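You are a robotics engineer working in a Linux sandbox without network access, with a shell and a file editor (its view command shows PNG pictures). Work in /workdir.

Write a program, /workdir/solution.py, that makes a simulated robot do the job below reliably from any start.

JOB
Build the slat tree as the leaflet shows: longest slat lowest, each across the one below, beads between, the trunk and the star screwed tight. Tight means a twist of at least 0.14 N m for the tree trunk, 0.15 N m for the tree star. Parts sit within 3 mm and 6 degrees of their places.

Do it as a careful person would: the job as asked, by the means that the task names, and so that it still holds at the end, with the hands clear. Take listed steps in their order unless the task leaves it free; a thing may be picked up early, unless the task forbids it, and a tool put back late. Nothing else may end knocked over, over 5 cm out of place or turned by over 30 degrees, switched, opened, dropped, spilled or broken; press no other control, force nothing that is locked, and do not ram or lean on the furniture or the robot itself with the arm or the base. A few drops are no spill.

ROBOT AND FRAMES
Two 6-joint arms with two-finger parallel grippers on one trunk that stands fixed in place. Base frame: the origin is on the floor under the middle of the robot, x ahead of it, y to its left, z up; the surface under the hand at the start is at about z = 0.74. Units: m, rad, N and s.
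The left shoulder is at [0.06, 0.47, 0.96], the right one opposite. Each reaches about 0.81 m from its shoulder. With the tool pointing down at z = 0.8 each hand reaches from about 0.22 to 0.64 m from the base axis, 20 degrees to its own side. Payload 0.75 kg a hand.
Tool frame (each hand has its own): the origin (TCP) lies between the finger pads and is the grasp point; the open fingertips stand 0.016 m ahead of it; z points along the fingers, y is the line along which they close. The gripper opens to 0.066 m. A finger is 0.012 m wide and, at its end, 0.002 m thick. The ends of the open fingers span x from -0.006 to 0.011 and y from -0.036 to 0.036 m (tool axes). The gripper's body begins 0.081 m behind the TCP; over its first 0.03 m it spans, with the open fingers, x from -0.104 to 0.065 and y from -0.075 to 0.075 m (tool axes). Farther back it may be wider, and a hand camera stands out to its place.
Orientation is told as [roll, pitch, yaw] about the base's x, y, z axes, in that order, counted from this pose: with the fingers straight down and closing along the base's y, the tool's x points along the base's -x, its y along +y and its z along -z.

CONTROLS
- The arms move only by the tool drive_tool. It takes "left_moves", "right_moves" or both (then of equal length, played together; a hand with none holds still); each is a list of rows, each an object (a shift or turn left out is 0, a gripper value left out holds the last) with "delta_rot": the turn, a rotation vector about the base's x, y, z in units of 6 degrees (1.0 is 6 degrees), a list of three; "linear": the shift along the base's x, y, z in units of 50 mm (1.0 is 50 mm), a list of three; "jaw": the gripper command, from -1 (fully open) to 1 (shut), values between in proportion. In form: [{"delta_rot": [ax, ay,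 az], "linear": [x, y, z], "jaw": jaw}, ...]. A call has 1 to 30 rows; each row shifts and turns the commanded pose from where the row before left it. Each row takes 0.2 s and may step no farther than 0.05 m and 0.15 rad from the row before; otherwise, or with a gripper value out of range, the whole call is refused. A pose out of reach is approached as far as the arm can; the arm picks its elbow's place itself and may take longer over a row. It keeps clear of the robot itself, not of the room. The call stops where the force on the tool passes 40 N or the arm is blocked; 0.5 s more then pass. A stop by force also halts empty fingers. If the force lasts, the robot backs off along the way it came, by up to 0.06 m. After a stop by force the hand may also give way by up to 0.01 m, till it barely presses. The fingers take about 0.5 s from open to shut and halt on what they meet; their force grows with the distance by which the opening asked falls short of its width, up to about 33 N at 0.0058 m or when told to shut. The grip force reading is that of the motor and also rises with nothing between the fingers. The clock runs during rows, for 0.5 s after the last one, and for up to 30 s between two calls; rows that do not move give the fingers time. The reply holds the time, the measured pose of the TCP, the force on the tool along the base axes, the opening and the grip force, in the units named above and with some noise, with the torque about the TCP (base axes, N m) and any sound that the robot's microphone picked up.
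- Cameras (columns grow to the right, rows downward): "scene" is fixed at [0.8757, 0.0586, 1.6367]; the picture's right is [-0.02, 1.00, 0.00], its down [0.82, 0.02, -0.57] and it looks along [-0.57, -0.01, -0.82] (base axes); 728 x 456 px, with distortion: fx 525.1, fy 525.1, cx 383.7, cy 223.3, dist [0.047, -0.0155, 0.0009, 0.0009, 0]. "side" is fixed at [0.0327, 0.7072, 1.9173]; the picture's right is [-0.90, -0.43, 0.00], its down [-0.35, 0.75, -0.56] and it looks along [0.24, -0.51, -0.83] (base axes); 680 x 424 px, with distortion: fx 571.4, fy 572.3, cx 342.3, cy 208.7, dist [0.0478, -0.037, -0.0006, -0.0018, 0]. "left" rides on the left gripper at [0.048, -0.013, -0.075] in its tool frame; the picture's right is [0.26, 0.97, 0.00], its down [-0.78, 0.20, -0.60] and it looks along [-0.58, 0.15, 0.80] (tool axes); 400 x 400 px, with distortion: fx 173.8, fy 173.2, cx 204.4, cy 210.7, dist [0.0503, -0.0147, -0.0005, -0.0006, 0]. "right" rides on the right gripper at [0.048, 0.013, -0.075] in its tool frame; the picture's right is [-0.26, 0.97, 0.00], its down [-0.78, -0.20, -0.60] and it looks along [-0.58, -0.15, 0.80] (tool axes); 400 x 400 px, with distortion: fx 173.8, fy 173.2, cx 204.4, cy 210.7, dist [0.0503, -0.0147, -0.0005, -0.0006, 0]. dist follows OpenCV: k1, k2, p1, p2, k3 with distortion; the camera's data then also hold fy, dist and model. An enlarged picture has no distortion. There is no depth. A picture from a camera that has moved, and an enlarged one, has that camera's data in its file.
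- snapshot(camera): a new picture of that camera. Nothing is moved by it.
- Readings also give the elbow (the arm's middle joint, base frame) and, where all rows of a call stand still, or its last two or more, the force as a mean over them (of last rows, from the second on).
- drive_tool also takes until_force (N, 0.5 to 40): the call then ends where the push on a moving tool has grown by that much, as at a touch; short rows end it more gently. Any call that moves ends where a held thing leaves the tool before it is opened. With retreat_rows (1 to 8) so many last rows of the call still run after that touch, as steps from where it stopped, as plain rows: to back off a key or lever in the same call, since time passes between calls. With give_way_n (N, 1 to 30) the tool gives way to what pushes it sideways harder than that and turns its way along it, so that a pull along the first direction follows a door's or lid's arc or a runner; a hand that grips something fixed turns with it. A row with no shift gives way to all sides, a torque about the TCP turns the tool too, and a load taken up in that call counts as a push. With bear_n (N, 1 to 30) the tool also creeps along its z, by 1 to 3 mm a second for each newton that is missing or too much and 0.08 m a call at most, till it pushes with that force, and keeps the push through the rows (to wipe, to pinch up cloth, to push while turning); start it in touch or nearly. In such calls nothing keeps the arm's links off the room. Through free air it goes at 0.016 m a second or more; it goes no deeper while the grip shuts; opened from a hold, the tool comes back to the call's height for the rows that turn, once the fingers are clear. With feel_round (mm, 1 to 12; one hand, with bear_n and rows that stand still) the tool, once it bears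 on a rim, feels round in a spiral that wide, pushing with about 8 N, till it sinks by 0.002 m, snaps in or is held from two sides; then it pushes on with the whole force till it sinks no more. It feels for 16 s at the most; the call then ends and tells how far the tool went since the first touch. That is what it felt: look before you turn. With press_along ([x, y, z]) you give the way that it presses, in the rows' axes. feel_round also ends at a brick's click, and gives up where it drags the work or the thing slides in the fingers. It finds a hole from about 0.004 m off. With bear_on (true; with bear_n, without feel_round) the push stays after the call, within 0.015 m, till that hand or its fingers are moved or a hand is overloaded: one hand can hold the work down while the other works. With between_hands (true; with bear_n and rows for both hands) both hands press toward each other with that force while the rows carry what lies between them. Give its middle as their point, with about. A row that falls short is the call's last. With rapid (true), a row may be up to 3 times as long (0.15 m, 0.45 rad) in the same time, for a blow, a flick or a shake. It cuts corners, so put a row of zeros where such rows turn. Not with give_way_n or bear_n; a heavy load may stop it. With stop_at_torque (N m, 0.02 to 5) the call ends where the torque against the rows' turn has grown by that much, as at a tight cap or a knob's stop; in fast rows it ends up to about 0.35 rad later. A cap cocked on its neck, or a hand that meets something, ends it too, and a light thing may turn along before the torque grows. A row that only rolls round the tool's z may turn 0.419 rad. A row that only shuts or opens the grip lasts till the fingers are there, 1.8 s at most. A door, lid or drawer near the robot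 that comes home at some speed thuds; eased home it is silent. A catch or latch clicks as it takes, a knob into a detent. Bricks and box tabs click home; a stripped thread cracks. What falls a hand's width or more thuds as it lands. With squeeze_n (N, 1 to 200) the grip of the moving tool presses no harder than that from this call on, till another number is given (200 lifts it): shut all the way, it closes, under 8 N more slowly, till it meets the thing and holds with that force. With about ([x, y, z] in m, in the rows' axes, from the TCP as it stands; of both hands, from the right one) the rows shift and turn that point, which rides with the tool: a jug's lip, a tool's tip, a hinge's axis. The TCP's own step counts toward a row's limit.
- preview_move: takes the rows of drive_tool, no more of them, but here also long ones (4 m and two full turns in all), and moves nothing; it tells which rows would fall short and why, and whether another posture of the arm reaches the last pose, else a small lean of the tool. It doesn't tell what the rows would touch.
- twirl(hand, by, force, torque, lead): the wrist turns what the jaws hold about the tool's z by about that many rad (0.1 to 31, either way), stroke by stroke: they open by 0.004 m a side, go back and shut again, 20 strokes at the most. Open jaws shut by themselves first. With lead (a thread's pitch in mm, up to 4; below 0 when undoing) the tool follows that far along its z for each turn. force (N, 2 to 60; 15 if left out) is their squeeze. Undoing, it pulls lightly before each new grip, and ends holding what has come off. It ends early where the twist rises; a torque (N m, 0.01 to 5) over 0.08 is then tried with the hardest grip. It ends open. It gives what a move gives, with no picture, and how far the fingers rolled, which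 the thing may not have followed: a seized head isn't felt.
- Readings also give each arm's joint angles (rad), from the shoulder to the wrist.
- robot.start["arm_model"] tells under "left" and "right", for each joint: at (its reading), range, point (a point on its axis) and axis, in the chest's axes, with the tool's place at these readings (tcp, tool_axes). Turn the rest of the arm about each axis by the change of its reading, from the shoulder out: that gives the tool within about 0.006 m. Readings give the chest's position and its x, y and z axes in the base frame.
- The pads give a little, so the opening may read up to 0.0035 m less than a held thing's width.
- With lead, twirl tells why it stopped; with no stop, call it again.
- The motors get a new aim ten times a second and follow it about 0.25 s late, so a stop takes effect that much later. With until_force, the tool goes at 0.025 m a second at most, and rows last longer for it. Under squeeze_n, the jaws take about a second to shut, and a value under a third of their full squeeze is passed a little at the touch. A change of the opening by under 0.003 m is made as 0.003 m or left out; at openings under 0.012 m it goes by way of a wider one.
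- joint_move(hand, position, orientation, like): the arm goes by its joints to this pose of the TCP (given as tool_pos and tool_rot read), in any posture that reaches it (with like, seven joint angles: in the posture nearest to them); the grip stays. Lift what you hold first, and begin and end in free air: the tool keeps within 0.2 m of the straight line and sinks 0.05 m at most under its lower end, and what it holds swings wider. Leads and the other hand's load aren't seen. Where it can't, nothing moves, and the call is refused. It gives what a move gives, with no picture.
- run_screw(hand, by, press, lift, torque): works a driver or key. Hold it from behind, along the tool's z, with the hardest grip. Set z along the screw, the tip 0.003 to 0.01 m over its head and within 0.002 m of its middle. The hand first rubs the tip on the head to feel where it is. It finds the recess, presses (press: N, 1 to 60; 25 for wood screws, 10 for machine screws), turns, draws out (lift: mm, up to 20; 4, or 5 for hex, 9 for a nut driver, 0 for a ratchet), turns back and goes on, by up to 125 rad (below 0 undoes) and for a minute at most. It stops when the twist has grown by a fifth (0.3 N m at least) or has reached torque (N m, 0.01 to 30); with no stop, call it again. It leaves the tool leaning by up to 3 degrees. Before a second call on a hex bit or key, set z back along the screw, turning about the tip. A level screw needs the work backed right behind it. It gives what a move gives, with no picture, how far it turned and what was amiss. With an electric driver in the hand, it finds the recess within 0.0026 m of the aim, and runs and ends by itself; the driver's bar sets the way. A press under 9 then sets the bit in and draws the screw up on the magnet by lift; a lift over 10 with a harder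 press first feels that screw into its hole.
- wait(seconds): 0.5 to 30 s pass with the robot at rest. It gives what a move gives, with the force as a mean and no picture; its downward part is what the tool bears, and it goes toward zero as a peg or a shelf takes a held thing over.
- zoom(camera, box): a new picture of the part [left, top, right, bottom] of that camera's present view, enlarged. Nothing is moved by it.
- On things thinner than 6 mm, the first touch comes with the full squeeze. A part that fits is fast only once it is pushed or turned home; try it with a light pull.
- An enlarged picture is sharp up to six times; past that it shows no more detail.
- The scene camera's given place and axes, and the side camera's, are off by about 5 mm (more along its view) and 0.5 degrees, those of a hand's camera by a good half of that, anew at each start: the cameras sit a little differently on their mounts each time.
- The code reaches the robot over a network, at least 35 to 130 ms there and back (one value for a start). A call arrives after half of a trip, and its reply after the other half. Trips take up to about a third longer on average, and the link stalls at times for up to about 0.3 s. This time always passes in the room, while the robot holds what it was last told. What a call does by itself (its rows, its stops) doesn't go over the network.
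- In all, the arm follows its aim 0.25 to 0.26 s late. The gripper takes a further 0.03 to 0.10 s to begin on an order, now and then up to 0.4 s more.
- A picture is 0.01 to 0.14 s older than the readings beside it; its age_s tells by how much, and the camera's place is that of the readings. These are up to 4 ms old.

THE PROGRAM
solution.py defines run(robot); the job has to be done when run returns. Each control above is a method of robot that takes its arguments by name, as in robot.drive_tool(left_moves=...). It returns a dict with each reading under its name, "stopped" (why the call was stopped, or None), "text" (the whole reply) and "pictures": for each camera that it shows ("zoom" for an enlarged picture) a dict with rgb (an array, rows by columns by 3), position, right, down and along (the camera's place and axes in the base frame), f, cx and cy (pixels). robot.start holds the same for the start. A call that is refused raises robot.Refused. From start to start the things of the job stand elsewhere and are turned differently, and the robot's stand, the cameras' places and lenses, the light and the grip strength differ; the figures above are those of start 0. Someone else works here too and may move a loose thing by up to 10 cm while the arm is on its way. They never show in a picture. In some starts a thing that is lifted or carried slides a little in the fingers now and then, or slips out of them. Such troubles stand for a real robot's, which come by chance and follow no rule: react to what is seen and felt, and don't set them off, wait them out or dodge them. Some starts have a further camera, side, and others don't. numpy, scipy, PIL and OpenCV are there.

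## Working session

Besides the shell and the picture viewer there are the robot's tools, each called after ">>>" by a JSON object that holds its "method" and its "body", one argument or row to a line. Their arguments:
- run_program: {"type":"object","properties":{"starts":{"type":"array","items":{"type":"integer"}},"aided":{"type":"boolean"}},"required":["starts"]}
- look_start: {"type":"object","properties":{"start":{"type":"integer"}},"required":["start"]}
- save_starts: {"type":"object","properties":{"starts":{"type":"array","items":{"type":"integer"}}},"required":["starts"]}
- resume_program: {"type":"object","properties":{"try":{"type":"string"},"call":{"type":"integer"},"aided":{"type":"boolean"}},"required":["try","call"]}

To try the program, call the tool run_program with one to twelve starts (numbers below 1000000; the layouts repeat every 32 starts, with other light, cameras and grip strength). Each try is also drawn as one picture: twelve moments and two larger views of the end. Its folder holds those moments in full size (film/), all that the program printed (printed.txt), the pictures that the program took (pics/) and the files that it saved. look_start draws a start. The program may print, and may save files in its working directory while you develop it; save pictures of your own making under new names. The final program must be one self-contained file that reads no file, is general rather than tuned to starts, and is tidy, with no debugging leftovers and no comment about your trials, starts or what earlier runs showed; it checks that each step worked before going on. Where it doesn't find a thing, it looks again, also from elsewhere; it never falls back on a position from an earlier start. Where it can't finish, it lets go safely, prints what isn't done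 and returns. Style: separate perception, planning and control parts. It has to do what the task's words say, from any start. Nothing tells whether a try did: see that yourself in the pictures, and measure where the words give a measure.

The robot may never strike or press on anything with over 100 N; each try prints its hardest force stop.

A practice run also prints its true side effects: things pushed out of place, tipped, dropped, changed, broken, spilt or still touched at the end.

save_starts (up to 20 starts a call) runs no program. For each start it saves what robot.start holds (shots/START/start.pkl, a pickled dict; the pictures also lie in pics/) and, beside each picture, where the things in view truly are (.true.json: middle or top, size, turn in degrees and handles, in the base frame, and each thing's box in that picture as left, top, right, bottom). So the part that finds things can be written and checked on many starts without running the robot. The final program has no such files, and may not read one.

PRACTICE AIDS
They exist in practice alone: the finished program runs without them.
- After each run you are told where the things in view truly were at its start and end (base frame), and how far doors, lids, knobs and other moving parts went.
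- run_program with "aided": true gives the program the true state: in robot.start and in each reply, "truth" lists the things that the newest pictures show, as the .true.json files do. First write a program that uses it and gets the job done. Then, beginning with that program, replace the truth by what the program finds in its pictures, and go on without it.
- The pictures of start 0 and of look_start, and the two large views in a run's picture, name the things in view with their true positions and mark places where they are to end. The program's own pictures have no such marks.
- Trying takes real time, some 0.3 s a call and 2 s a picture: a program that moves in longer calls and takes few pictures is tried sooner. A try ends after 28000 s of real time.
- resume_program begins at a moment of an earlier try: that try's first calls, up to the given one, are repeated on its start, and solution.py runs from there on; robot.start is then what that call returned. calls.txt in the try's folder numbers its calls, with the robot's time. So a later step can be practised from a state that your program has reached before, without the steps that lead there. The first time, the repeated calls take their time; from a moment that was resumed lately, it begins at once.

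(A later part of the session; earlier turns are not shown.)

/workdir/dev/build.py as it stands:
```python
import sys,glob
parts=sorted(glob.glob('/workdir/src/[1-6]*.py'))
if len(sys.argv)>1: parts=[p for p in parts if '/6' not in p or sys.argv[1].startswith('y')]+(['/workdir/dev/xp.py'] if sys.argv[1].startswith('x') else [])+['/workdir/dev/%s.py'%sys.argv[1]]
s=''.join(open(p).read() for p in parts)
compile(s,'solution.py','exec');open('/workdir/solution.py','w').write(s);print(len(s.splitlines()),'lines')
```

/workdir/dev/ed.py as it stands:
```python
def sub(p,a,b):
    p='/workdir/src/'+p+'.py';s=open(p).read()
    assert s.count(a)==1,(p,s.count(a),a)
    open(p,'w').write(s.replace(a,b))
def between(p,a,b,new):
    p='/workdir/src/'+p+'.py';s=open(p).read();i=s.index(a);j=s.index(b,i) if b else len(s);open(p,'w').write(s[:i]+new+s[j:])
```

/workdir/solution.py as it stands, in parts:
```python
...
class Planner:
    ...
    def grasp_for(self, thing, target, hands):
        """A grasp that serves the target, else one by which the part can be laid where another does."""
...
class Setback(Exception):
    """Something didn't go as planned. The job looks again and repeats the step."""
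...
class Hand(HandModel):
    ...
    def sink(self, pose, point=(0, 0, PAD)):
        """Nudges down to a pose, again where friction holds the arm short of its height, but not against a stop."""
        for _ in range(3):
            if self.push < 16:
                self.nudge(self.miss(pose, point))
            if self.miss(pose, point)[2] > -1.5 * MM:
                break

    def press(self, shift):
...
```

```bash
cd /workdir && grep -n "def measure" -A42 src/36_scene.py; grep -n "def watch" -A12 src/36_scene.py; grep -n "def study" -A25 src/36_scene.py; head -c 3000 runs/066_start330/calls.txt; wc -l runs/066_start330/calls.txt
```

```text
211:    def measure(self, views, *wanted):
212-        """Studies views of one moment. Gives a verdict on each thing with what rides on it; one that bears it out will do.
213-
214-        A camera's own hand's load, and wanted things with all that they are joined to, get slack if they are amiss.
215-        """
216-        views, roots = [view for view in views if view], [thing.root() for thing in wanted]
217-        sightings = {view: self.study(view) for view in views}
218-        for thing, sighting in (item for view in views for item in sightings[view].items()):
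219-            thing.absences = 0 if sighting.seen else thing.absences + (sighting.points >= 15 and sighting.share < 0.25)
220-        for thing in self.world.things:
221-            if thing.root() in roots or (thing.held() and any(thing.parent is view.camera.parent for view in views)):
222-                for slack in [SLID / 3, SLID, WRENCHED] if thing.held() else [ON_PIN] if thing.mounted() else [spread(5, 5)]:
223-                    self.refit(views, sightings, thing, slack)
224-        verdicts = {thing: [0] + [verdict(sightings[view][member] for member in self.world.family(thing)) for view in views]
225-                    for thing in self.world.things}
226-        return {thing: max(values) or min(values) for thing, values in verdicts.items()}
227-
228-    def close_ups(self, names, point, radius):
229-        """Enlarged views from the cameras whose way to a point isn't barred by an arm."""
230-        around = point + rings([(radius / 3, -radius / 3), (radius / 3, radius / 3)], 4)
231-        return [self.close_up(name, point, radius) for name in names if self.world.behind_arms(self.cameras[name], around).mean() <= 0.5]
232-
233-    def watch(self, names, point, radius, *wanted):
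234-        return self.measure(self.close_ups(names, point, radius), *wanted)
235-
236-    def relocate(self, view, thing, reach):
237-        """Seeks a thing, with all that rides on it, at any heading within some reach. Tells whether it is there."""
238-        family, state = self.world.family(thing), self.world.state()
239-        pieces = [(solid, member.pose()) for member in family for solid in member.solids if solid.paint != 'stone']
240-        self.world.reset(thing, best_by_colour(view, pieces, thing.local, reach, np.pi), None, ON_TABLE)
241-        found = verdict(self.world.update(view, family).values()) > 0
242-        if not found:
243-            self.world.restore(state)
244-        return found
245-
246-    def choose_pose(self, views, thing, changes):
247-        """Makes that one of several changes to a thing's pose which the views bear out best; in doubt, the first."""
248-        def merit(local):
249-            thing.local = local
250-            return max(25, sum(self.world.trial(view, thing)[0].merit for view in views if view))
251-
252-        thing.local = max([thing.local @ change for change in changes], key=merit)
253-
233:    def watch(self, names, point, radius, *wanted):
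234-        return self.measure(self.close_ups(names, point, radius), *wanted)
235-
236-    def relocate(self, view, thing, reach):
237-        """Seeks a thing, with all that rides on it, at any heading within some reach. Tells whether it is there."""
238-        family, state = self.world.family(thing), self.world.state()
239-        pieces = [(solid, member.pose()) for member in family for solid in member.solids if solid.paint != 'stone']
240-        self.world.reset(thing, best_by_colour(view, pieces, thing.local, reach, np.pi), None, ON_TABLE)
241-        found = verdict(self.world.update(view, family).values()) > 0
242-        if not found:
243-            self.world.restore(state)
244-        return found
245-
174:    def study(self, view):
175-        """Fits what is known to a view and tells how well each thing showed. If most are amiss, it may be the camera."""
176-        def count(sightings):
177-            known = [sighting for thing, sighting in sightings.items() if thing.parent is None and len(thing.witnesses) > 1]
178-            return sum(sighting.seen for sighting in known), sum(sighting.missing for sighting in known)
179-
180-        for thing in self.world.things:
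181-            self.world.loosen(thing, spread(0.05, 0.03))
182-        before = self.world.state()
183-        sightings = self.world.update(view, self.world.things)
184-        seen, missing = count(sightings)
185-        if missing > max(seen, 2):
186-            after, carrier = self.world.state(), view.camera.parent
187-            self.world.restore(before)
188-            columns = carrier.parent.columns if carrier else view.camera.columns
189-            self.world.covariance[columns, columns] += (ArmNode.SPREAD / 2 if carrier else MOUNTING) ** 2
190-            again = self.world.update(view, self.world.things)
191-            if count(again)[0] > max(seen + 1, 2 * count(again)[1]):
192-                return again
193-            self.world.restore(after)
194-        return sightings
195-
196-    def refit(self, views, sightings, thing, slack):
197-        """Gives slack to a thing that is amiss in a view, and keeps the outcome if the views together gain by it."""
198-        family, state = self.world.family(thing), self.world.state()
199-        before = {view: [sightings[view][member] for member in family] for view in views}
1 4.6 s drive_tool
2 8.4 s drive_tool
3 8.6 s snapshot
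4 8.7 s snapshot
5 9.4 s zoom
6 9.8 s zoom
7 10.3 s zoom
8 10.7 s zoom
9 12.3 s drive_tool
10 17.0 s drive_tool
11 17.1 s snapshot
12 20.6 s drive_tool
13 20.8 s snapshot
14 24.1 s drive_tool
15 24.2 s snapshot
16 28.5 s drive_tool
17 28.6 s snapshot
18 33.2 s drive_tool
19 34.0 s drive_tool
20 39.6 s drive_tool
21 39.7 s snapshot
22 43.2 s drive_tool
23 43.3 s snapshot
24 47.1 s drive_tool
25 47.2 s snapshot
26 51.4 s drive_tool
27 51.5 s snapshot
28 55.8 s drive_tool
29 59.9 s drive_tool
30 60.9 s drive_tool
31 66.2 s drive_tool
32 66.4 s snapshot
33 68.8 s drive_tool
34 68.9 s snapshot
35 71.2 s drive_tool
36 72.6 s drive_tool
37 74.0 s drive_tool
38 75.3 s drive_tool
39 76.7 s drive_tool
40 78.6 s drive_tool
41 80.6 s drive_tool
42 80.7 s snapshot
43 81.2 s zoom
44 81.7 s zoom
45 81.9 s zoom
46 85.4 s drive_tool
47 87.9 s drive_tool
48 88.0 s snapshot
49 90.0 s drive_tool
50 92.0 s drive_tool
51 93.6 s drive_tool
52 95.1 s drive_tool
53 97.4 s drive_tool
54 98.7 s drive_tool
55 100.7 s drive_tool
56 100.8 s snapshot
57 104.3 s drive_tool
58 105.4 s drive_tool
59 108.4 s drive_tool
60 108.6 s snapshot
61 111.2 s drive_tool
62 111.3 s snapshot
63 113.4 s drive_tool
64 114.9 s drive_tool
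65 116.1 s drive_tool
66 118.0 s drive_tool
67 120.0 s drive_tool
68 120.1 s snapshot
69 120.5 s zoom
70 121.0 s zoom
71 121.2 s zoom
72 125.5 s drive_tool
73 128.3 s drive_tool
74 128.4 s snapshot
75 130.3 s drive_tool
76 132.5 s drive_tool
77 134.2 s drive_tool
78 135.4 s drive_tool
79 137.1 s drive_tool
80 139.0 s drive_tool
81 140.2 s drive_tool
82 142.3 s drive_tool
83 142.4 s snapshot
84 146.8 s drive_tool
85 147.6 s drive_tool
86 151.7 s drive_tool
87 151.8 s snapshot
88 154.3 s drive_tool
89 154.4 s snapshot
90 156.5 s drive_tool
91 157.9 s drive_tool
92 159.4 s drive_tool
93 160.6 s drive_tool
94 161.9 s drive_tool
95 163.5 s drive_tool
96 165.6 s drive_tool
97 165.7 s snapshot
98 166.0 s zoom
99 166.6 s zoom
100 166.7 s zoom
101 170.9 s drive_tool
102 174.4 s drive_tool
103 174.5 s snapshot
104 176.8 s drive_tool
105 178.8 s drive_tool
106 180.5 s drive_tool
107 182.1 s drive_tool
108 184.0 s drive_tool
109 185.2 s drive_tool
110 187.3 s drive_tool
111 187.4 s snapshot
112 191.6 s drive_tool
113 193.3 s drive_tool
114 199.9 s drive_tool
115 200.0 s snapshot
116 203.6 s drive_tool
117 208.7 s drive_tool
118 208.8 s snapshot
119 209.0 s snapshot
120 209.8 s zoom
121 210.2 s zoom
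122 210.7 s zoom
123 211.2 s zoom
124 215.2 s drive_tool
125 216.2 s drive_tool
126 221.7 s drive_tool
127 221.8 s snapshot
128 222.2 s zoom
129 224.1 s drive_tool
130 224.2 s snapshot
131 226.2 s drive_tool
132 227.8 s drive_tool
133 229.3 s drive_tool
134 230.3 s drive_tool
135 232.4 s drive_tool
136 232.5 s snapshot
137 232.8 s zoom
138 233.1 s zoom
139 233.2 s zoom
140 237.3 s drive_tool
141 237.4 s snapshot
142 239.2 s drive_tool
143 241.9 s drive_tool
144 243.3 s drive_tool
145 245.0 s drive_tool
146 246.6 s drive_tool
973 runs/066_start330/calls.txt
```

```bash
cd /workdir/dev && cat > e.py <<'EOF'
from ed import *
sub('60_job', """        for _ in range(3):
            if thing.parent is None:
                grasp = self.planner.grasp_for(thing, target, hands)
""", """        for _ in range(3):
            if thing not in self.world.things:
                raise Setback(f'the {thing.kind} is no longer to be seen')
            if thing.parent is None:
                grasp = self.planner.grasp_for(thing, target, hands)
""")
EOF
python e.py && cd .. && python dev/build.py && diff dev/solution_066.py solution.py; python -m py_compile solution.py && cp solution.py dev/solution_068.py; rm -rf runs/067_*/pics runs/066_*/pics; grep -n "__eq__\|dataclass" solution.py
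```

```text
2809 lines
2574a2575,2576
>             if thing not in self.world.things:
>                 raise Setback(f'the {thing.kind} is no longer to be seen')
```

>>> {"method": "run_program", "body": {
  "starts": [335,336,337,338,339,340,341,342,343,354]
}}

```text
start 335: the program ran to its end; ended at 1636 s after 1049 calls; force stops 0; side effects: none; picture: runs/068_start335/film.png
truly, at the start (base frame, m): cast stone base middle [0.59, 0.116, 0.758], turned 90.0 degrees; tree slat middle [0.465, 0.294, 0.745], turned -86.0 degrees; barrel bead middle [0.355, -0.02, 0.747], turned 145.0 degrees; tree slat middle [0.651, 0.287, 0.745], turned -104.0 degrees; barrel bead middle [0.602, -0.004, 0.747], turned -173.0 degrees; tree slat middle [0.346, 0.342, 0.745], turned -104.0 degrees; barrel bead middle [0.438, -0.055, 0.747], turned -172.0 degrees; tree slat middle [0.579, 0.316, 0.745], turned -105.0 degrees; barrel bead middle [0.366, -0.141, 0.747], turned 157.0 degrees; tree slat middle [0.408, 0.19, 0.745], turned -100.0 degrees; barrel bead middle [0.449, -0.207, 0.747], turned -137.0 degrees; tree slat middle [0.517, 0.278, 0.745], turned -90.0 degrees; tree trunk middle [0.54, -0.126, 0.838], turned 176.0 degrees; tree star middle [0.535, -0.206, 0.781], turned -94.0 degrees; trunk holder middle [0.537, -0.166, 0.748], turned -94.0 degrees; ring quarter middle [0.376, -0.335, 0.749], turned -92.0 degrees
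truly, at the end (base frame, m): cast stone base middle [0.352, -0.066, 0.758], turned 46.0 degrees; tree slat middle [0.352, -0.065, 0.805], turned 141.0 degrees; barrel bead middle [0.352, -0.066, 0.895], turned 82.0 degrees; tree slat middle [0.352, -0.065, 0.831], turned -129.0 degrees; barrel bead middle [0.352, -0.065, 0.844], turned 163.0 degrees; tree slat middle [0.352, -0.065, 0.857], turned 141.0 degrees; barrel bead middle [0.352, -0.065, 0.869], turned -118.0 degrees; tree slat middle [0.352, -0.065, 0.882], turned -129.0 degrees; barrel bead middle [0.352, -0.065, 0.921], turned 160.0 degrees; tree slat middle [0.352, -0.065, 0.908], turned 141.0 degrees; barrel bead middle [0.352, -0.065, 0.818], turned -17.0 degrees; tree slat middle [0.353, -0.065, 0.934], turned -129.0 degrees; tree trunk middle [0.352, -0.066, 0.858], turned -178.0 degrees; tree star middle [0.352, -0.066, 0.973], turned -26.0 degrees; ring quarter middle [0.376, -0.335, 0.749], turned -92.0 degrees; ring quarter middle [0.481, -0.336, 0.749], turned -88.0 degrees
The tree is built.

start 336: the program ran to its end; ended at 1441 s after 977 calls; force stops 0; side effects: none; picture: runs/068_start336/film.png
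truly, at the start (base frame, m): cast stone base middle [0.477, 0.081, 0.758], turned 84.0 degrees; tree slat middle [0.42, 0.245, 0.745], turned -94.0 degrees; barrel bead middle [0.372, -0.046, 0.747], turned -90.0 degrees; tree slat middle [0.576, 0.252, 0.745], turned -86.0 degrees; barrel bead middle [0.414, -0.048, 0.747], turned -37.0 degrees; tree slat middle [0.303, 0.253, 0.745], turned 91.0 degrees; barrel bead middle [0.321, -0.131, 0.747], turned 171.0 degrees; tree slat middle [0.52, 0.298, 0.745], turned -85.0 degrees; barrel bead middle [0.363, -0.142, 0.747], turned 167.0 degrees; tree slat middle [0.364, 0.263, 0.745], turned -77.0 degrees; barrel bead middle [0.43, -0.28, 0.747], turned 160.0 degrees; tree slat middle [0.495, 0.189, 0.745], turned -78.0 degrees; tree trunk middle [0.528, -0.069, 0.838], turned 157.0 degrees; tree star middle [0.497, -0.142, 0.781], turned -113.0 degrees; trunk holder middle [0.513, -0.106, 0.748], turned -113.0 degrees; ring quarter middle [0.326, -0.385, 0.749], turned -92.0 degrees
truly, at the end (base frame, m): cast stone base middle [0.327, -0.034, 0.758], turned 67.0 degrees; tree slat middle [0.327, -0.034, 0.805], turned 146.0 degrees; barrel bead middle [0.327, -0.035, 0.869], turned -72.0 degrees; tree slat middle [0.326, -0.034, 0.831], turned -126.0 degrees; barrel bead middle [0.327, -0.034, 0.921], turned -11.0 degrees; tree slat middle [0.326, -0.034, 0.857], turned -37.0 degrees; barrel bead middle [0.327, -0.034, 0.895], turned -134.0 degrees; tree slat middle [0.327, -0.034, 0.882], turned 53.0 degrees; barrel bead middle [0.327, -0.034, 0.818], turned 115.0 degrees; tree slat middle [0.327, -0.034, 0.908], turned 142.0 degrees; barrel bead middle [0.327, -0.034, 0.844], turned 134.0 degrees; tree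 slat middle [0.327, -0.034, 0.934], turned -128.0 degrees; tree trunk middle [0.327, -0.034, 0.858], turned -170.0 degrees; tree star middle [0.327, -0.034, 0.973], turned -20.0 degrees; ring quarter middle [0.326, -0.385, 0.749], turned -92.0 degrees; ring quarter middle [0.431, -0.385, 0.749], turned -88.0 degrees
The tree is built.

start 337: the program ran to its end; ended at 1439 s after 917 calls; force stops 0; side effects: none; picture: runs/068_start337/film.png
truly, at the start (base frame, m): cast stone base middle [0.456, -0.017, 0.758], turned 115.0 degrees; tree slat middle [0.364, 0.211, 0.745], turned -87.0 degrees; barrel bead middle [0.249, -0.023, 0.747], turned 170.0 degrees; tree slat middle [0.551, 0.158, 0.745], turned -82.0 degrees; barrel bead middle [0.251, -0.112, 0.747], turned -175.0 degrees; tree slat middle [0.247, 0.161, 0.745], turned -105.0 degrees; barrel bead middle [0.291, -0.164, 0.747], turned 160.0 degrees; tree slat middle [0.472, 0.194, 0.745], turned -87.0 degrees; barrel bead middle [0.29, -0.243, 0.747], turned 162.0 degrees; tree slat middle [0.312, 0.174, 0.745], turned -84.0 degrees; barrel bead middle [0.343, -0.184, 0.747], turned -166.0 degrees; tree slat middle [0.421, 0.205, 0.745], turned -88.0 degrees; tree trunk middle [0.449, -0.193, 0.838], turned -168.0 degrees; tree star middle [0.465, -0.272, 0.781], turned -78.0 degrees; trunk holder middle [0.457, -0.232, 0.748], turned -78.0 degrees; ring quarter middle [0.381, -0.435, 0.749], turned -88.0 degrees
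truly, at the end (base frame, m): cast stone base middle [0.336, -0.038, 0.758], turned 127.0 degrees; tree slat middle [0.335, -0.038, 0.805], turned 142.0 degrees; barrel bead middle [0.335, -0.038, 0.844], turned 130.0 degrees; tree slat middle [0.336, -0.037, 0.831], turned -129.0 degrees; barrel bead middle [0.336, -0.038, 0.921], turned -165.0 degrees; tree slat middle [0.336, -0.037, 0.857], turned -39.0 degrees; barrel bead middle [0.335, -0.038, 0.818], turned 179.0 degrees; tree slat middle [0.336, -0.038, 0.882], turned 50.0 degrees; barrel bead middle [0.336, -0.038, 0.895], turned 162.0 degrees; tree slat middle [0.336, -0.038, 0.908], turned 138.0 degrees; barrel bead middle [0.336, -0.038, 0.869], turned -171.0 degrees; tree slat middle [0.336, -0.038, 0.934], turned 48.0 degrees; tree trunk middle [0.336, -0.038, 0.858], turned -11.0 degrees; tree star middle [0.336, -0.038, 0.973], turned -31.0 degrees; ring quarter middle [0.381, -0.435, 0.749], turned -88.0 degrees; ring quarter middle [0.276, -0.435, 0.749], turned -92.0 degrees
The tree is built.

start 338: the program ran to its end; ended at 1622 s after 1014 calls; force stops 0; side effects: none; picture: runs/068_start338/film.png
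truly, at the start (base frame, m): cast stone base middle [0.388, 0.093, 0.758], turned -126.0 degrees; tree slat middle [0.361, 0.311, 0.745], turned -93.0 degrees; barrel bead middle [0.249, 0.027, 0.747], turned -145.0 degrees; tree slat middle [0.548, 0.197, 0.745], turned -108.0 degrees; barrel bead middle [0.353, -0.104, 0.747], turned -160.0 degrees; tree slat middle [0.24, 0.316, 0.745], turned -89.0 degrees; barrel bead middle [0.235, -0.09, 0.747], turned -58.0 degrees; tree slat middle [0.483, 0.317, 0.745], turned -91.0 degrees; barrel bead middle [0.474, -0.199, 0.747], turned 139.0 degrees; tree slat middle [0.286, 0.325, 0.745], turned -89.0 degrees; barrel bead middle [0.217, -0.157, 0.747], turned -149.0 degrees; tree slat middle [0.43, 0.285, 0.745], turned -112.0 degrees; tree trunk middle [0.497, -0.034, 0.838], turned -160.0 degrees; tree star middle [0.525, -0.109, 0.781], turned -70.0 degrees; trunk holder middle [0.511, -0.071, 0.748], turned -70.0 degrees; leaflet middle [0.703, 0.012, 0.873], turned -92.0 degrees
truly, at the end (base frame, m): cast stone base middle [0.32, -0.036, 0.758], turned -145.0 degrees; tree slat middle [0.32, -0.036, 0.805], turned 137.0 degrees; barrel bead middle [0.321, -0.036, 0.921], turned -104.0 degrees; tree slat middle [0.32, -0.035, 0.831], turned -135.0 degrees; barrel bead middle [0.321, -0.036, 0.895], turned 106.0 degrees; tree slat middle [0.321, -0.035, 0.856], turned 137.0 degrees; barrel bead middle [0.321, -0.035, 0.869], turned -69.0 degrees; tree slat middle [0.321, -0.035, 0.882], turned 45.0 degrees; barrel bead middle [0.32, -0.036, 0.844], turned -169.0 degrees; tree slat middle [0.321, -0.036, 0.908], turned 135.0 degrees; barrel bead middle [0.32, -0.036, 0.818], turned 147.0 degrees; tree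 slat middle [0.32, -0.036, 0.934], turned 44.0 degrees; tree trunk middle [0.32, -0.036, 0.858], turned -157.0 degrees; tree star middle [0.32, -0.036, 0.973], turned 142.0 degrees; ring quarter middle [0.276, -0.335, 0.749], turned -92.0 degrees; ring quarter middle [0.381, -0.335, 0.749], turned -88.0 degrees
The tree is built.

start 339: the program ran to its end; ended at 1617 s after 1049 calls; force stops 0; side effects: none; picture: runs/068_start339/film.png
truly, at the start (base frame, m): cast stone base middle [0.357, -0.018, 0.758], turned -49.0 degrees; tree slat middle [0.366, 0.179, 0.745], turned -94.0 degrees; barrel bead middle [0.221, -0.077, 0.747], turned -161.0 degrees; tree slat middle [0.549, 0.13, 0.745], turned -88.0 degrees; barrel bead middle [0.288, -0.121, 0.747], turned 62.0 degrees; tree slat middle [0.255, 0.235, 0.745], turned -97.0 degrees; barrel bead middle [0.322, -0.233, 0.747], turned 144.0 degrees; tree slat middle [0.48, 0.17, 0.745], turned -93.0 degrees; barrel bead middle [0.433, -0.152, 0.747], turned -178.0 degrees; tree slat middle [0.314, 0.193, 0.745], turned -97.0 degrees; barrel bead middle [0.392, -0.242, 0.747], turned -155.0 degrees; tree slat middle [0.43, 0.188, 0.745], turned -89.0 degrees; tree trunk middle [0.54, -0.215, 0.838], turned 161.0 degrees; tree star middle [0.514, -0.291, 0.781], turned -109.0 degrees; trunk holder middle [0.527, -0.253, 0.748], turned -109.0 degrees; ring quarter middle [0.276, -0.435, 0.749], turned -92.0 degrees
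truly, at the end (base frame, m): cast stone base middle [0.338, -0.041, 0.758], turned -58.0 degrees; tree slat middle [0.337, -0.041, 0.805], turned 140.0 degrees; barrel bead middle [0.337, -0.041, 0.895], turned -160.0 degrees; tree slat middle [0.338, -0.041, 0.831], turned -131.0 degrees; barrel bead middle [0.337, -0.041, 0.921], turned 20.0 degrees; tree slat middle [0.337, -0.041, 0.857], turned 138.0 degrees; barrel bead middle [0.337, -0.042, 0.844], turned 176.0 degrees; tree slat middle [0.337, -0.041, 0.882], turned -131.0 degrees; barrel bead middle [0.337, -0.041, 0.818], turned 166.0 degrees; tree slat middle [0.337, -0.041, 0.908], turned 139.0 degrees; barrel bead middle [0.338, -0.042, 0.869], turned -128.0 degrees; tree slat middle [0.338, -0.041, 0.934], turned 51.0 degrees; tree trunk middle [0.338, -0.041, 0.858], turned -170.0 degrees; tree star middle [0.338, -0.041, 0.973], turned -18.0 degrees; ring quarter middle [0.276, -0.435, 0.749], turned -92.0 degrees; ring quarter middle [0.381, -0.435, 0.749], turned -88.0 degrees
To thread slat 3: the slat is not where it was
The tree is built.

start 340: the program ran to its end; ended at 1551 s after 962 calls; force stops 0; side effects: none; picture: runs/068_start340/film.png
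truly, at the start (base frame, m): cast stone base middle [0.478, -0.031, 0.758], turned 12.0 degrees; tree slat middle [0.411, 0.172, 0.745], turned -93.0 degrees; barrel bead middle [0.28, -0.087, 0.747], turned 143.0 degrees; tree slat middle [0.58, 0.183, 0.745], turned -92.0 degrees; barrel bead middle [0.426, -0.169, 0.747], turned -179.0 degrees; tree slat middle [0.288, 0.132, 0.745], turned -70.0 degrees; barrel bead middle [0.382, -0.095, 0.747], turned -142.0 degrees; tree slat middle [0.507, 0.225, 0.745], turned -87.0 degrees; barrel bead middle [0.298, -0.161, 0.747], turned -164.0 degrees; tree slat middle [0.359, 0.129, 0.745], turned -85.0 degrees; barrel bead middle [0.316, -0.311, 0.747], turned -89.0 degrees; tree slat middle [0.46, 0.215, 0.745], turned 84.0 degrees; tree trunk middle [0.499, -0.169, 0.838], turned -154.0 degrees; tree star middle [0.534, -0.241, 0.781], turned -64.0 degrees; trunk holder middle [0.517, -0.205, 0.748], turned -64.0 degrees; ring quarter middle [0.326, -0.435, 0.749], turned -92.0 degrees
truly, at the end (base frame, m): cast stone base middle [0.341, -0.032, 0.758], turned 30.0 degrees; tree slat middle [0.341, -0.032, 0.805], turned 143.0 degrees; barrel bead middle [0.34, -0.032, 0.921], turned 111.0 degrees; tree slat middle [0.34, -0.032, 0.831], turned -126.0 degrees; barrel bead middle [0.34, -0.032, 0.844], turned -150.0 degrees; tree slat middle [0.34, -0.032, 0.857], turned -36.0 degrees; barrel bead middle [0.34, -0.032, 0.895], turned -57.0 degrees; tree slat middle [0.34, -0.032, 0.882], turned 54.0 degrees; barrel bead middle [0.341, -0.032, 0.818], turned 162.0 degrees; tree slat middle [0.34, -0.032, 0.908], turned -38.0 degrees; barrel bead middle [0.34, -0.032, 0.869], turned -159.0 degrees; tree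 slat middle [0.34, -0.032, 0.934], turned -127.0 degrees; tree trunk middle [0.341, -0.032, 0.858], turned -125.0 degrees; tree star middle [0.341, -0.032, 0.973], turned -24.0 degrees; ring quarter middle [0.326, -0.435, 0.749], turned -92.0 degrees
The tree is built.

start 341: the program ran to its end; ended at 1582 s after 979 calls; force stops 0; side effects: none; picture: runs/068_start341/film.png
truly, at the start (base frame, m): cast stone base middle [0.417, -0.035, 0.758], turned 29.0 degrees; tree slat middle [0.358, 0.198, 0.745], turned -89.0 degrees; barrel bead middle [0.325, -0.047, 0.747], turned 171.0 degrees; tree slat middle [0.532, 0.142, 0.745], turned -90.0 degrees; barrel bead middle [0.406, -0.135, 0.747], turned -167.0 degrees; tree slat middle [0.255, 0.249, 0.745], turned -99.0 degrees; barrel bead middle [0.342, -0.171, 0.747], turned 155.0 degrees; tree slat middle [0.475, 0.234, 0.745], turned -80.0 degrees; barrel bead middle [0.284, -0.191, 0.747], turned -162.0 degrees; tree slat middle [0.298, 0.086, 0.745], turned -106.0 degrees; barrel bead middle [0.349, -0.271, 0.747], turned -176.0 degrees; tree slat middle [0.442, 0.083, 0.745], turned -90.0 degrees; tree trunk middle [0.442, -0.221, 0.838], turned -150.0 degrees; tree star middle [0.482, -0.291, 0.781], turned -60.0 degrees; trunk holder middle [0.462, -0.256, 0.748], turned -60.0 degrees; leaflet middle [0.686, 0.013, 0.873], turned -96.0 degrees
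truly, at the end (base frame, m): cast stone base middle [0.335, -0.049, 0.758], turned 33.0 degrees; tree slat middle [0.335, -0.05, 0.805], turned 135.0 degrees; barrel bead middle [0.335, -0.05, 0.895], turned 132.0 degrees; tree slat middle [0.335, -0.05, 0.831], turned -135.0 degrees; barrel bead middle [0.335, -0.05, 0.921], turned 117.0 degrees; tree slat middle [0.335, -0.05, 0.857], turned -46.0 degrees; barrel bead middle [0.335, -0.05, 0.818], turned 127.0 degrees; tree slat middle [0.335, -0.05, 0.882], turned 43.0 degrees; barrel bead middle [0.335, -0.05, 0.844], turned -143.0 degrees; tree slat middle [0.335, -0.05, 0.908], turned -47.0 degrees; barrel bead middle [0.335, -0.05, 0.869], turned -147.0 degrees; tree slat middle [0.335, -0.05, 0.934], turned -136.0 degrees; tree trunk middle [0.335, -0.049, 0.858], turned 70.0 degrees; tree star middle [0.335, -0.049, 0.973], turned 156.0 degrees; ring quarter middle [0.276, -0.435, 0.749], turned -92.0 degrees; ring quarter middle [0.381, -0.435, 0.749], turned -88.0 degrees
The tree is built.

start 342: the program ran to its end; ended at 1429 s after 937 calls; force stops 0; side effects: none; picture: runs/068_start342/film.png
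truly, at the start (base frame, m): cast stone base middle [0.377, 0.056, 0.758], turned 128.0 degrees; tree slat middle [0.37, 0.234, 0.745], turned -88.0 degrees; barrel bead middle [0.231, -0.025, 0.747], turned -123.0 degrees; tree slat middle [0.544, 0.235, 0.745], turned -95.0 degrees; barrel bead middle [0.284, -0.109, 0.747], turned 143.0 degrees; tree slat middle [0.236, 0.131, 0.745], turned -77.0 degrees; barrel bead middle [0.39, -0.152, 0.747], turned 169.0 degrees; tree slat middle [0.485, 0.207, 0.745], turned -77.0 degrees; barrel bead middle [0.364, -0.094, 0.747], turned 147.0 degrees; tree slat middle [0.313, 0.255, 0.745], turned -98.0 degrees; barrel bead middle [0.302, -0.218, 0.747], turned 105.0 degrees; tree slat middle [0.428, 0.291, 0.745], turned -84.0 degrees; tree trunk middle [0.517, -0.121, 0.838], turned 152.0 degrees; tree star middle [0.479, -0.191, 0.781], turned -118.0 degrees; trunk holder middle [0.498, -0.156, 0.748], turned -118.0 degrees; ring quarter middle [0.276, -0.385, 0.749], turned -92.0 degrees
truly, at the end (base frame, m): cast stone base middle [0.32, -0.037, 0.758], turned 109.0 degrees; tree slat middle [0.319, -0.037, 0.805], turned 139.0 degrees; barrel bead middle [0.32, -0.036, 0.869], turned -72.0 degrees; tree slat middle [0.32, -0.036, 0.831], turned -131.0 degrees; barrel bead middle [0.32, -0.036, 0.895], turned -176.0 degrees; tree slat middle [0.32, -0.036, 0.857], turned 138.0 degrees; barrel bead middle [0.319, -0.037, 0.818], turned 177.0 degrees; tree slat middle [0.319, -0.036, 0.882], turned 49.0 degrees; barrel bead middle [0.32, -0.036, 0.921], turned 72.0 degrees; tree slat middle [0.32, -0.036, 0.908], turned 137.0 degrees; barrel bead middle [0.32, -0.036, 0.844], turned 119.0 degrees; tree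 slat middle [0.32, -0.036, 0.934], turned 50.0 degrees; tree trunk middle [0.32, -0.037, 0.858], turned 176.0 degrees; tree star middle [0.32, -0.037, 0.973], turned -13.0 degrees; ring quarter middle [0.276, -0.385, 0.749], turned -92.0 degrees; ring quarter middle [0.381, -0.385, 0.749], turned -88.0 degrees
The tree is built.

start 343: the program ran to its end; ended at 1482 s after 963 calls; force stops 1, the hardest at 40 N; side effects: none; picture: runs/068_start343/film.png
truly, at the start (base frame, m): cast stone base middle [0.487, 0.0, 0.758], turned 148.0 degrees; tree slat middle [0.364, 0.255, 0.745], turned -90.0 degrees; barrel bead middle [0.241, 0.027, 0.747], turned 175.0 degrees; tree slat middle [0.523, 0.251, 0.745], turned -88.0 degrees; barrel bead middle [0.285, -0.05, 0.747], turned -179.0 degrees; tree slat middle [0.224, 0.231, 0.745], turned -97.0 degrees; barrel bead middle [0.28, -0.148, 0.747], turned -160.0 degrees; tree slat middle [0.48, 0.25, 0.745], turned -91.0 degrees; barrel bead middle [0.48, -0.105, 0.747], turned 148.0 degrees; tree slat middle [0.311, 0.298, 0.745], turned -98.0 degrees; barrel bead middle [0.363, -0.164, 0.747], turned 170.0 degrees; tree slat middle [0.425, 0.164, 0.745], turned -65.0 degrees; tree trunk middle [0.561, -0.131, 0.838], turned 177.0 degrees; tree star middle [0.557, -0.211, 0.781], turned -93.0 degrees; trunk holder middle [0.559, -0.171, 0.748], turned -93.0 degrees; leaflet middle [0.714, 0.074, 0.873], turned -91.0 degrees
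truly, at the end (base frame, m): cast stone base middle [0.357, -0.07, 0.758], turned 117.0 degrees; tree slat middle [0.356, -0.07, 0.805], turned 147.0 degrees; barrel bead middle [0.357, -0.07, 0.869], turned -144.0 degrees; tree slat middle [0.356, -0.07, 0.831], turned -125.0 degrees; barrel bead middle [0.357, -0.07, 0.921], turned -156.0 degrees; tree slat middle [0.357, -0.07, 0.857], turned -35.0 degrees; barrel bead middle [0.357, -0.07, 0.818], turned 89.0 degrees; tree slat middle [0.357, -0.07, 0.882], turned 55.0 degrees; barrel bead middle [0.356, -0.07, 0.844], turned -167.0 degrees; tree slat middle [0.357, -0.07, 0.908], turned 144.0 degrees; barrel bead middle [0.357, -0.07, 0.895], turned 166.0 degrees; tree slat middle [0.357, -0.07, 0.934], turned -123.0 degrees; tree trunk middle [0.357, -0.07, 0.858], turned 178.0 degrees; tree star middle [0.357, -0.07, 0.973], turned -26.0 degrees; ring quarter middle [0.381, -0.385, 0.749], turned -88.0 degrees; ring quarter middle [0.276, -0.385, 0.749], turned -92.0 degrees
To thread bead 1: the bead is not where it was
To thread slat 6: the left hand was stopped: stopped in row 1 (left hand): the force on the tool passed its limit at 40 N (the readings are from after the stop); the commanded pose is now the measured one
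The tree is built.

start 354: the program ran to its end; ended at 1656 s after 1057 calls; force stops 0; side effects: none; picture: runs/068_start354/film.png
truly, at the start (base frame, m): cast stone base middle [0.414, -0.03, 0.758], turned -77.0 degrees; tree slat middle [0.31, 0.209, 0.745], turned -91.0 degrees; barrel bead middle [0.222, -0.105, 0.747], turned 161.0 degrees; tree slat middle [0.51, 0.198, 0.745], turned -87.0 degrees; barrel bead middle [0.274, -0.142, 0.747], turned -155.0 degrees; tree slat middle [0.19, 0.157, 0.745], turned -92.0 degrees; barrel bead middle [0.373, -0.269, 0.747], turned 34.0 degrees; tree slat middle [0.421, 0.24, 0.745], turned -96.0 degrees; barrel bead middle [0.33, -0.148, 0.747], turned -151.0 degrees; tree slat middle [0.238, 0.198, 0.745], turned -85.0 degrees; barrel bead middle [0.242, -0.227, 0.747], turned -97.0 degrees; tree slat middle [0.398, 0.106, 0.745], turned -120.0 degrees; tree trunk middle [0.446, -0.194, 0.838], turned -159.0 degrees; tree star middle [0.474, -0.269, 0.781], turned -69.0 degrees; trunk holder middle [0.46, -0.231, 0.748], turned -69.0 degrees; leaflet middle [0.654, 0.086, 0.873], turned -87.0 degrees
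truly, at the end (base frame, m): cast stone base middle [0.337, -0.041, 0.758], turned -68.0 degrees; tree slat middle [0.337, -0.041, 0.805], turned 126.0 degrees; barrel bead middle [0.337, -0.04, 0.921], turned -155.0 degrees; tree slat middle [0.338, -0.041, 0.831], turned -146.0 degrees; barrel bead middle [0.337, -0.041, 0.844], turned 155.0 degrees; tree slat middle [0.337, -0.041, 0.857], turned -56.0 degrees; barrel bead middle [0.337, -0.041, 0.895], turned 53.0 degrees; tree slat middle [0.337, -0.041, 0.882], turned 34.0 degrees; barrel bead middle [0.337, -0.041, 0.818], turned -149.0 degrees; tree slat middle [0.337, -0.041, 0.908], turned 121.0 degrees; barrel bead middle [0.337, -0.041, 0.87], turned -161.0 degrees; tree slat middle [0.337, -0.04, 0.934], turned -149.0 degrees; tree trunk middle [0.337, -0.041, 0.858], turned 1.0 degrees; tree star middle [0.337, -0.041, 0.973], turned -31.0 degrees; ring quarter middle [0.331, -0.435, 0.749], turned -88.0 degrees; ring quarter middle [0.436, -0.435, 0.749], turned -87.0 degrees
To thread slat 3: the slat was out of reach
To thread slat 4: the slat is not where it was
To thread bead 4: the bead is not where it was
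The tree is built.
```

```bash
cd /workdir && ls runs/068_start343 runs/068_start343/film && grep -n -i "stop\|force" runs/068_start343/calls.txt | head; ls runs/068_start343/pics | wc -l; ls runs/068_start343/pics | sed -n '1,6p'; sed -n '780,880p' runs/068_start343/calls.txt | tr '\n' ';'
```

```text
runs/068_start343:
calls.txt
film
film.png
pics
printed.txt
solution.py

runs/068_start343/film:
00_0s.png
01_59s.png
02_107s.png
03_150s.png
04_240s.png
05_370s.png
06_543s.png
07_715s.png
08_885s.png
09_1037s.png
10_1239s.png
11_1482s.png
716
000_left.json
000_left.png
000_right.json
000_right.png
000_scene.json
000_scene.png
780 1207.3 s zoom;781 1210.1 s drive_tool;782 1211.3 s drive_tool;783 1211.4 s zoom;784 1211.5 s zoom;785 1211.6 s zoom;786 1216.5 s drive_tool;787 1217.9 s drive_tool;788 1218.0 s zoom;789 1219.3 s drive_tool;790 1220.5 s drive_tool;791 1221.7 s drive_tool;792 1223.0 s drive_tool;793 1224.2 s drive_tool;794 1225.4 s drive_tool;795 1226.6 s drive_tool;796 1227.8 s drive_tool;797 1229.2 s drive_tool;798 1230.6 s drive_tool;799 1230.7 s zoom;800 1230.8 s zoom;801 1233.6 s drive_tool;802 1235.0 s drive_tool;803 1236.0 s drive_tool;804 1238.2 s drive_tool;805 1238.2 s zoom;806 1238.5 s snapshot;807 1238.9 s zoom;808 1239.0 s zoom;809 1239.1 s zoom;810 1244.2 s drive_tool;811 1245.0 s drive_tool;812 1249.7 s drive_tool;813 1249.7 s snapshot;814 1252.7 s drive_tool;815 1252.8 s snapshot;816 1254.7 s drive_tool;817 1256.3 s drive_tool;818 1257.7 s drive_tool;819 1258.7 s drive_tool;820 1260.7 s drive_tool;821 1260.8 s snapshot;822 1261.2 s zoom;823 1267.8 s drive_tool;824 1267.9 s snapshot;825 1268.3 s zoom;826 1271.2 s drive_tool;827 1272.4 s drive_tool;828 1272.5 s zoom;829 1272.6 s zoom;830 1272.7 s zoom;831 1275.0 s drive_tool;832 1276.6 s drive_tool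;833 1276.7 s zoom;834 1278.1 s drive_tool;835 1279.3 s drive_tool;836 1280.5 s drive_tool;837 1281.9 s drive_tool;838 1283.1 s drive_tool;839 1284.5 s drive_tool;840 1284.5 s zoom;841 1284.6 s zoom;842 1286.5 s drive_tool;843 1287.9 s drive_tool;844 1289.3 s drive_tool;845 1290.7 s drive_tool;846 1292.1 s drive_tool;847 1293.1 s drive_tool;848 1298.6 s drive_tool;849 1298.6 s snapshot;850 1299.1 s zoom;851 1301.2 s drive_tool;852 1303.2 s drive_tool;853 1304.8 s drive_tool;854 1307.0 s drive_tool;855 1309.2 s drive_tool;856 1309.3 s snapshot;857 1310.1 s zoom;858 1316.9 s drive_tool;859 1320.7 s drive_tool;860 1322.1 s drive_tool;861 1323.3 s drive_tool;862 1323.3 s snapshot;863 1326.1 s drive_tool;864 1326.1 s snapshot;865 1328.3 s drive_tool;866 1329.5 s drive_tool;867 1329.5 s zoom;868 1329.6 s zoom;869 1329.7 s zoom;870 1329.9 s zoom;871 1334.4 s drive_tool;872 1340.8 s drive_tool;873 1342.2 s drive_tool;874 1343.4 s drive_tool;875 1343.5 s snapshot;876 1346.2 s drive_tool;877 1346.3 s snapshot;878 1347.8 s drive_tool;879 1349.0 s drive_tool;880 1349.1 s zoom;
```

View /workdir/runs/068_start343/film.png

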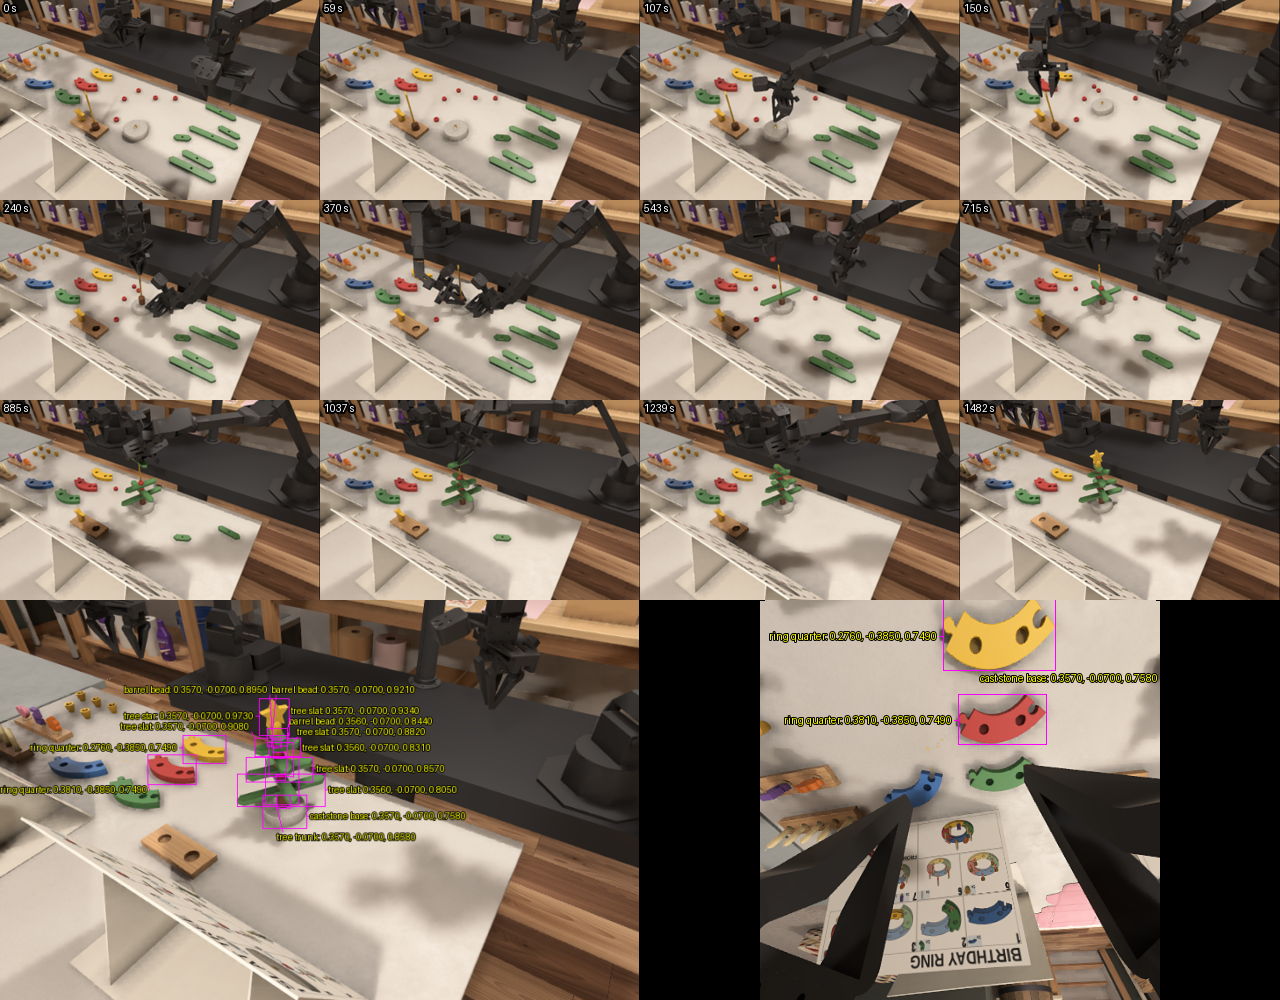

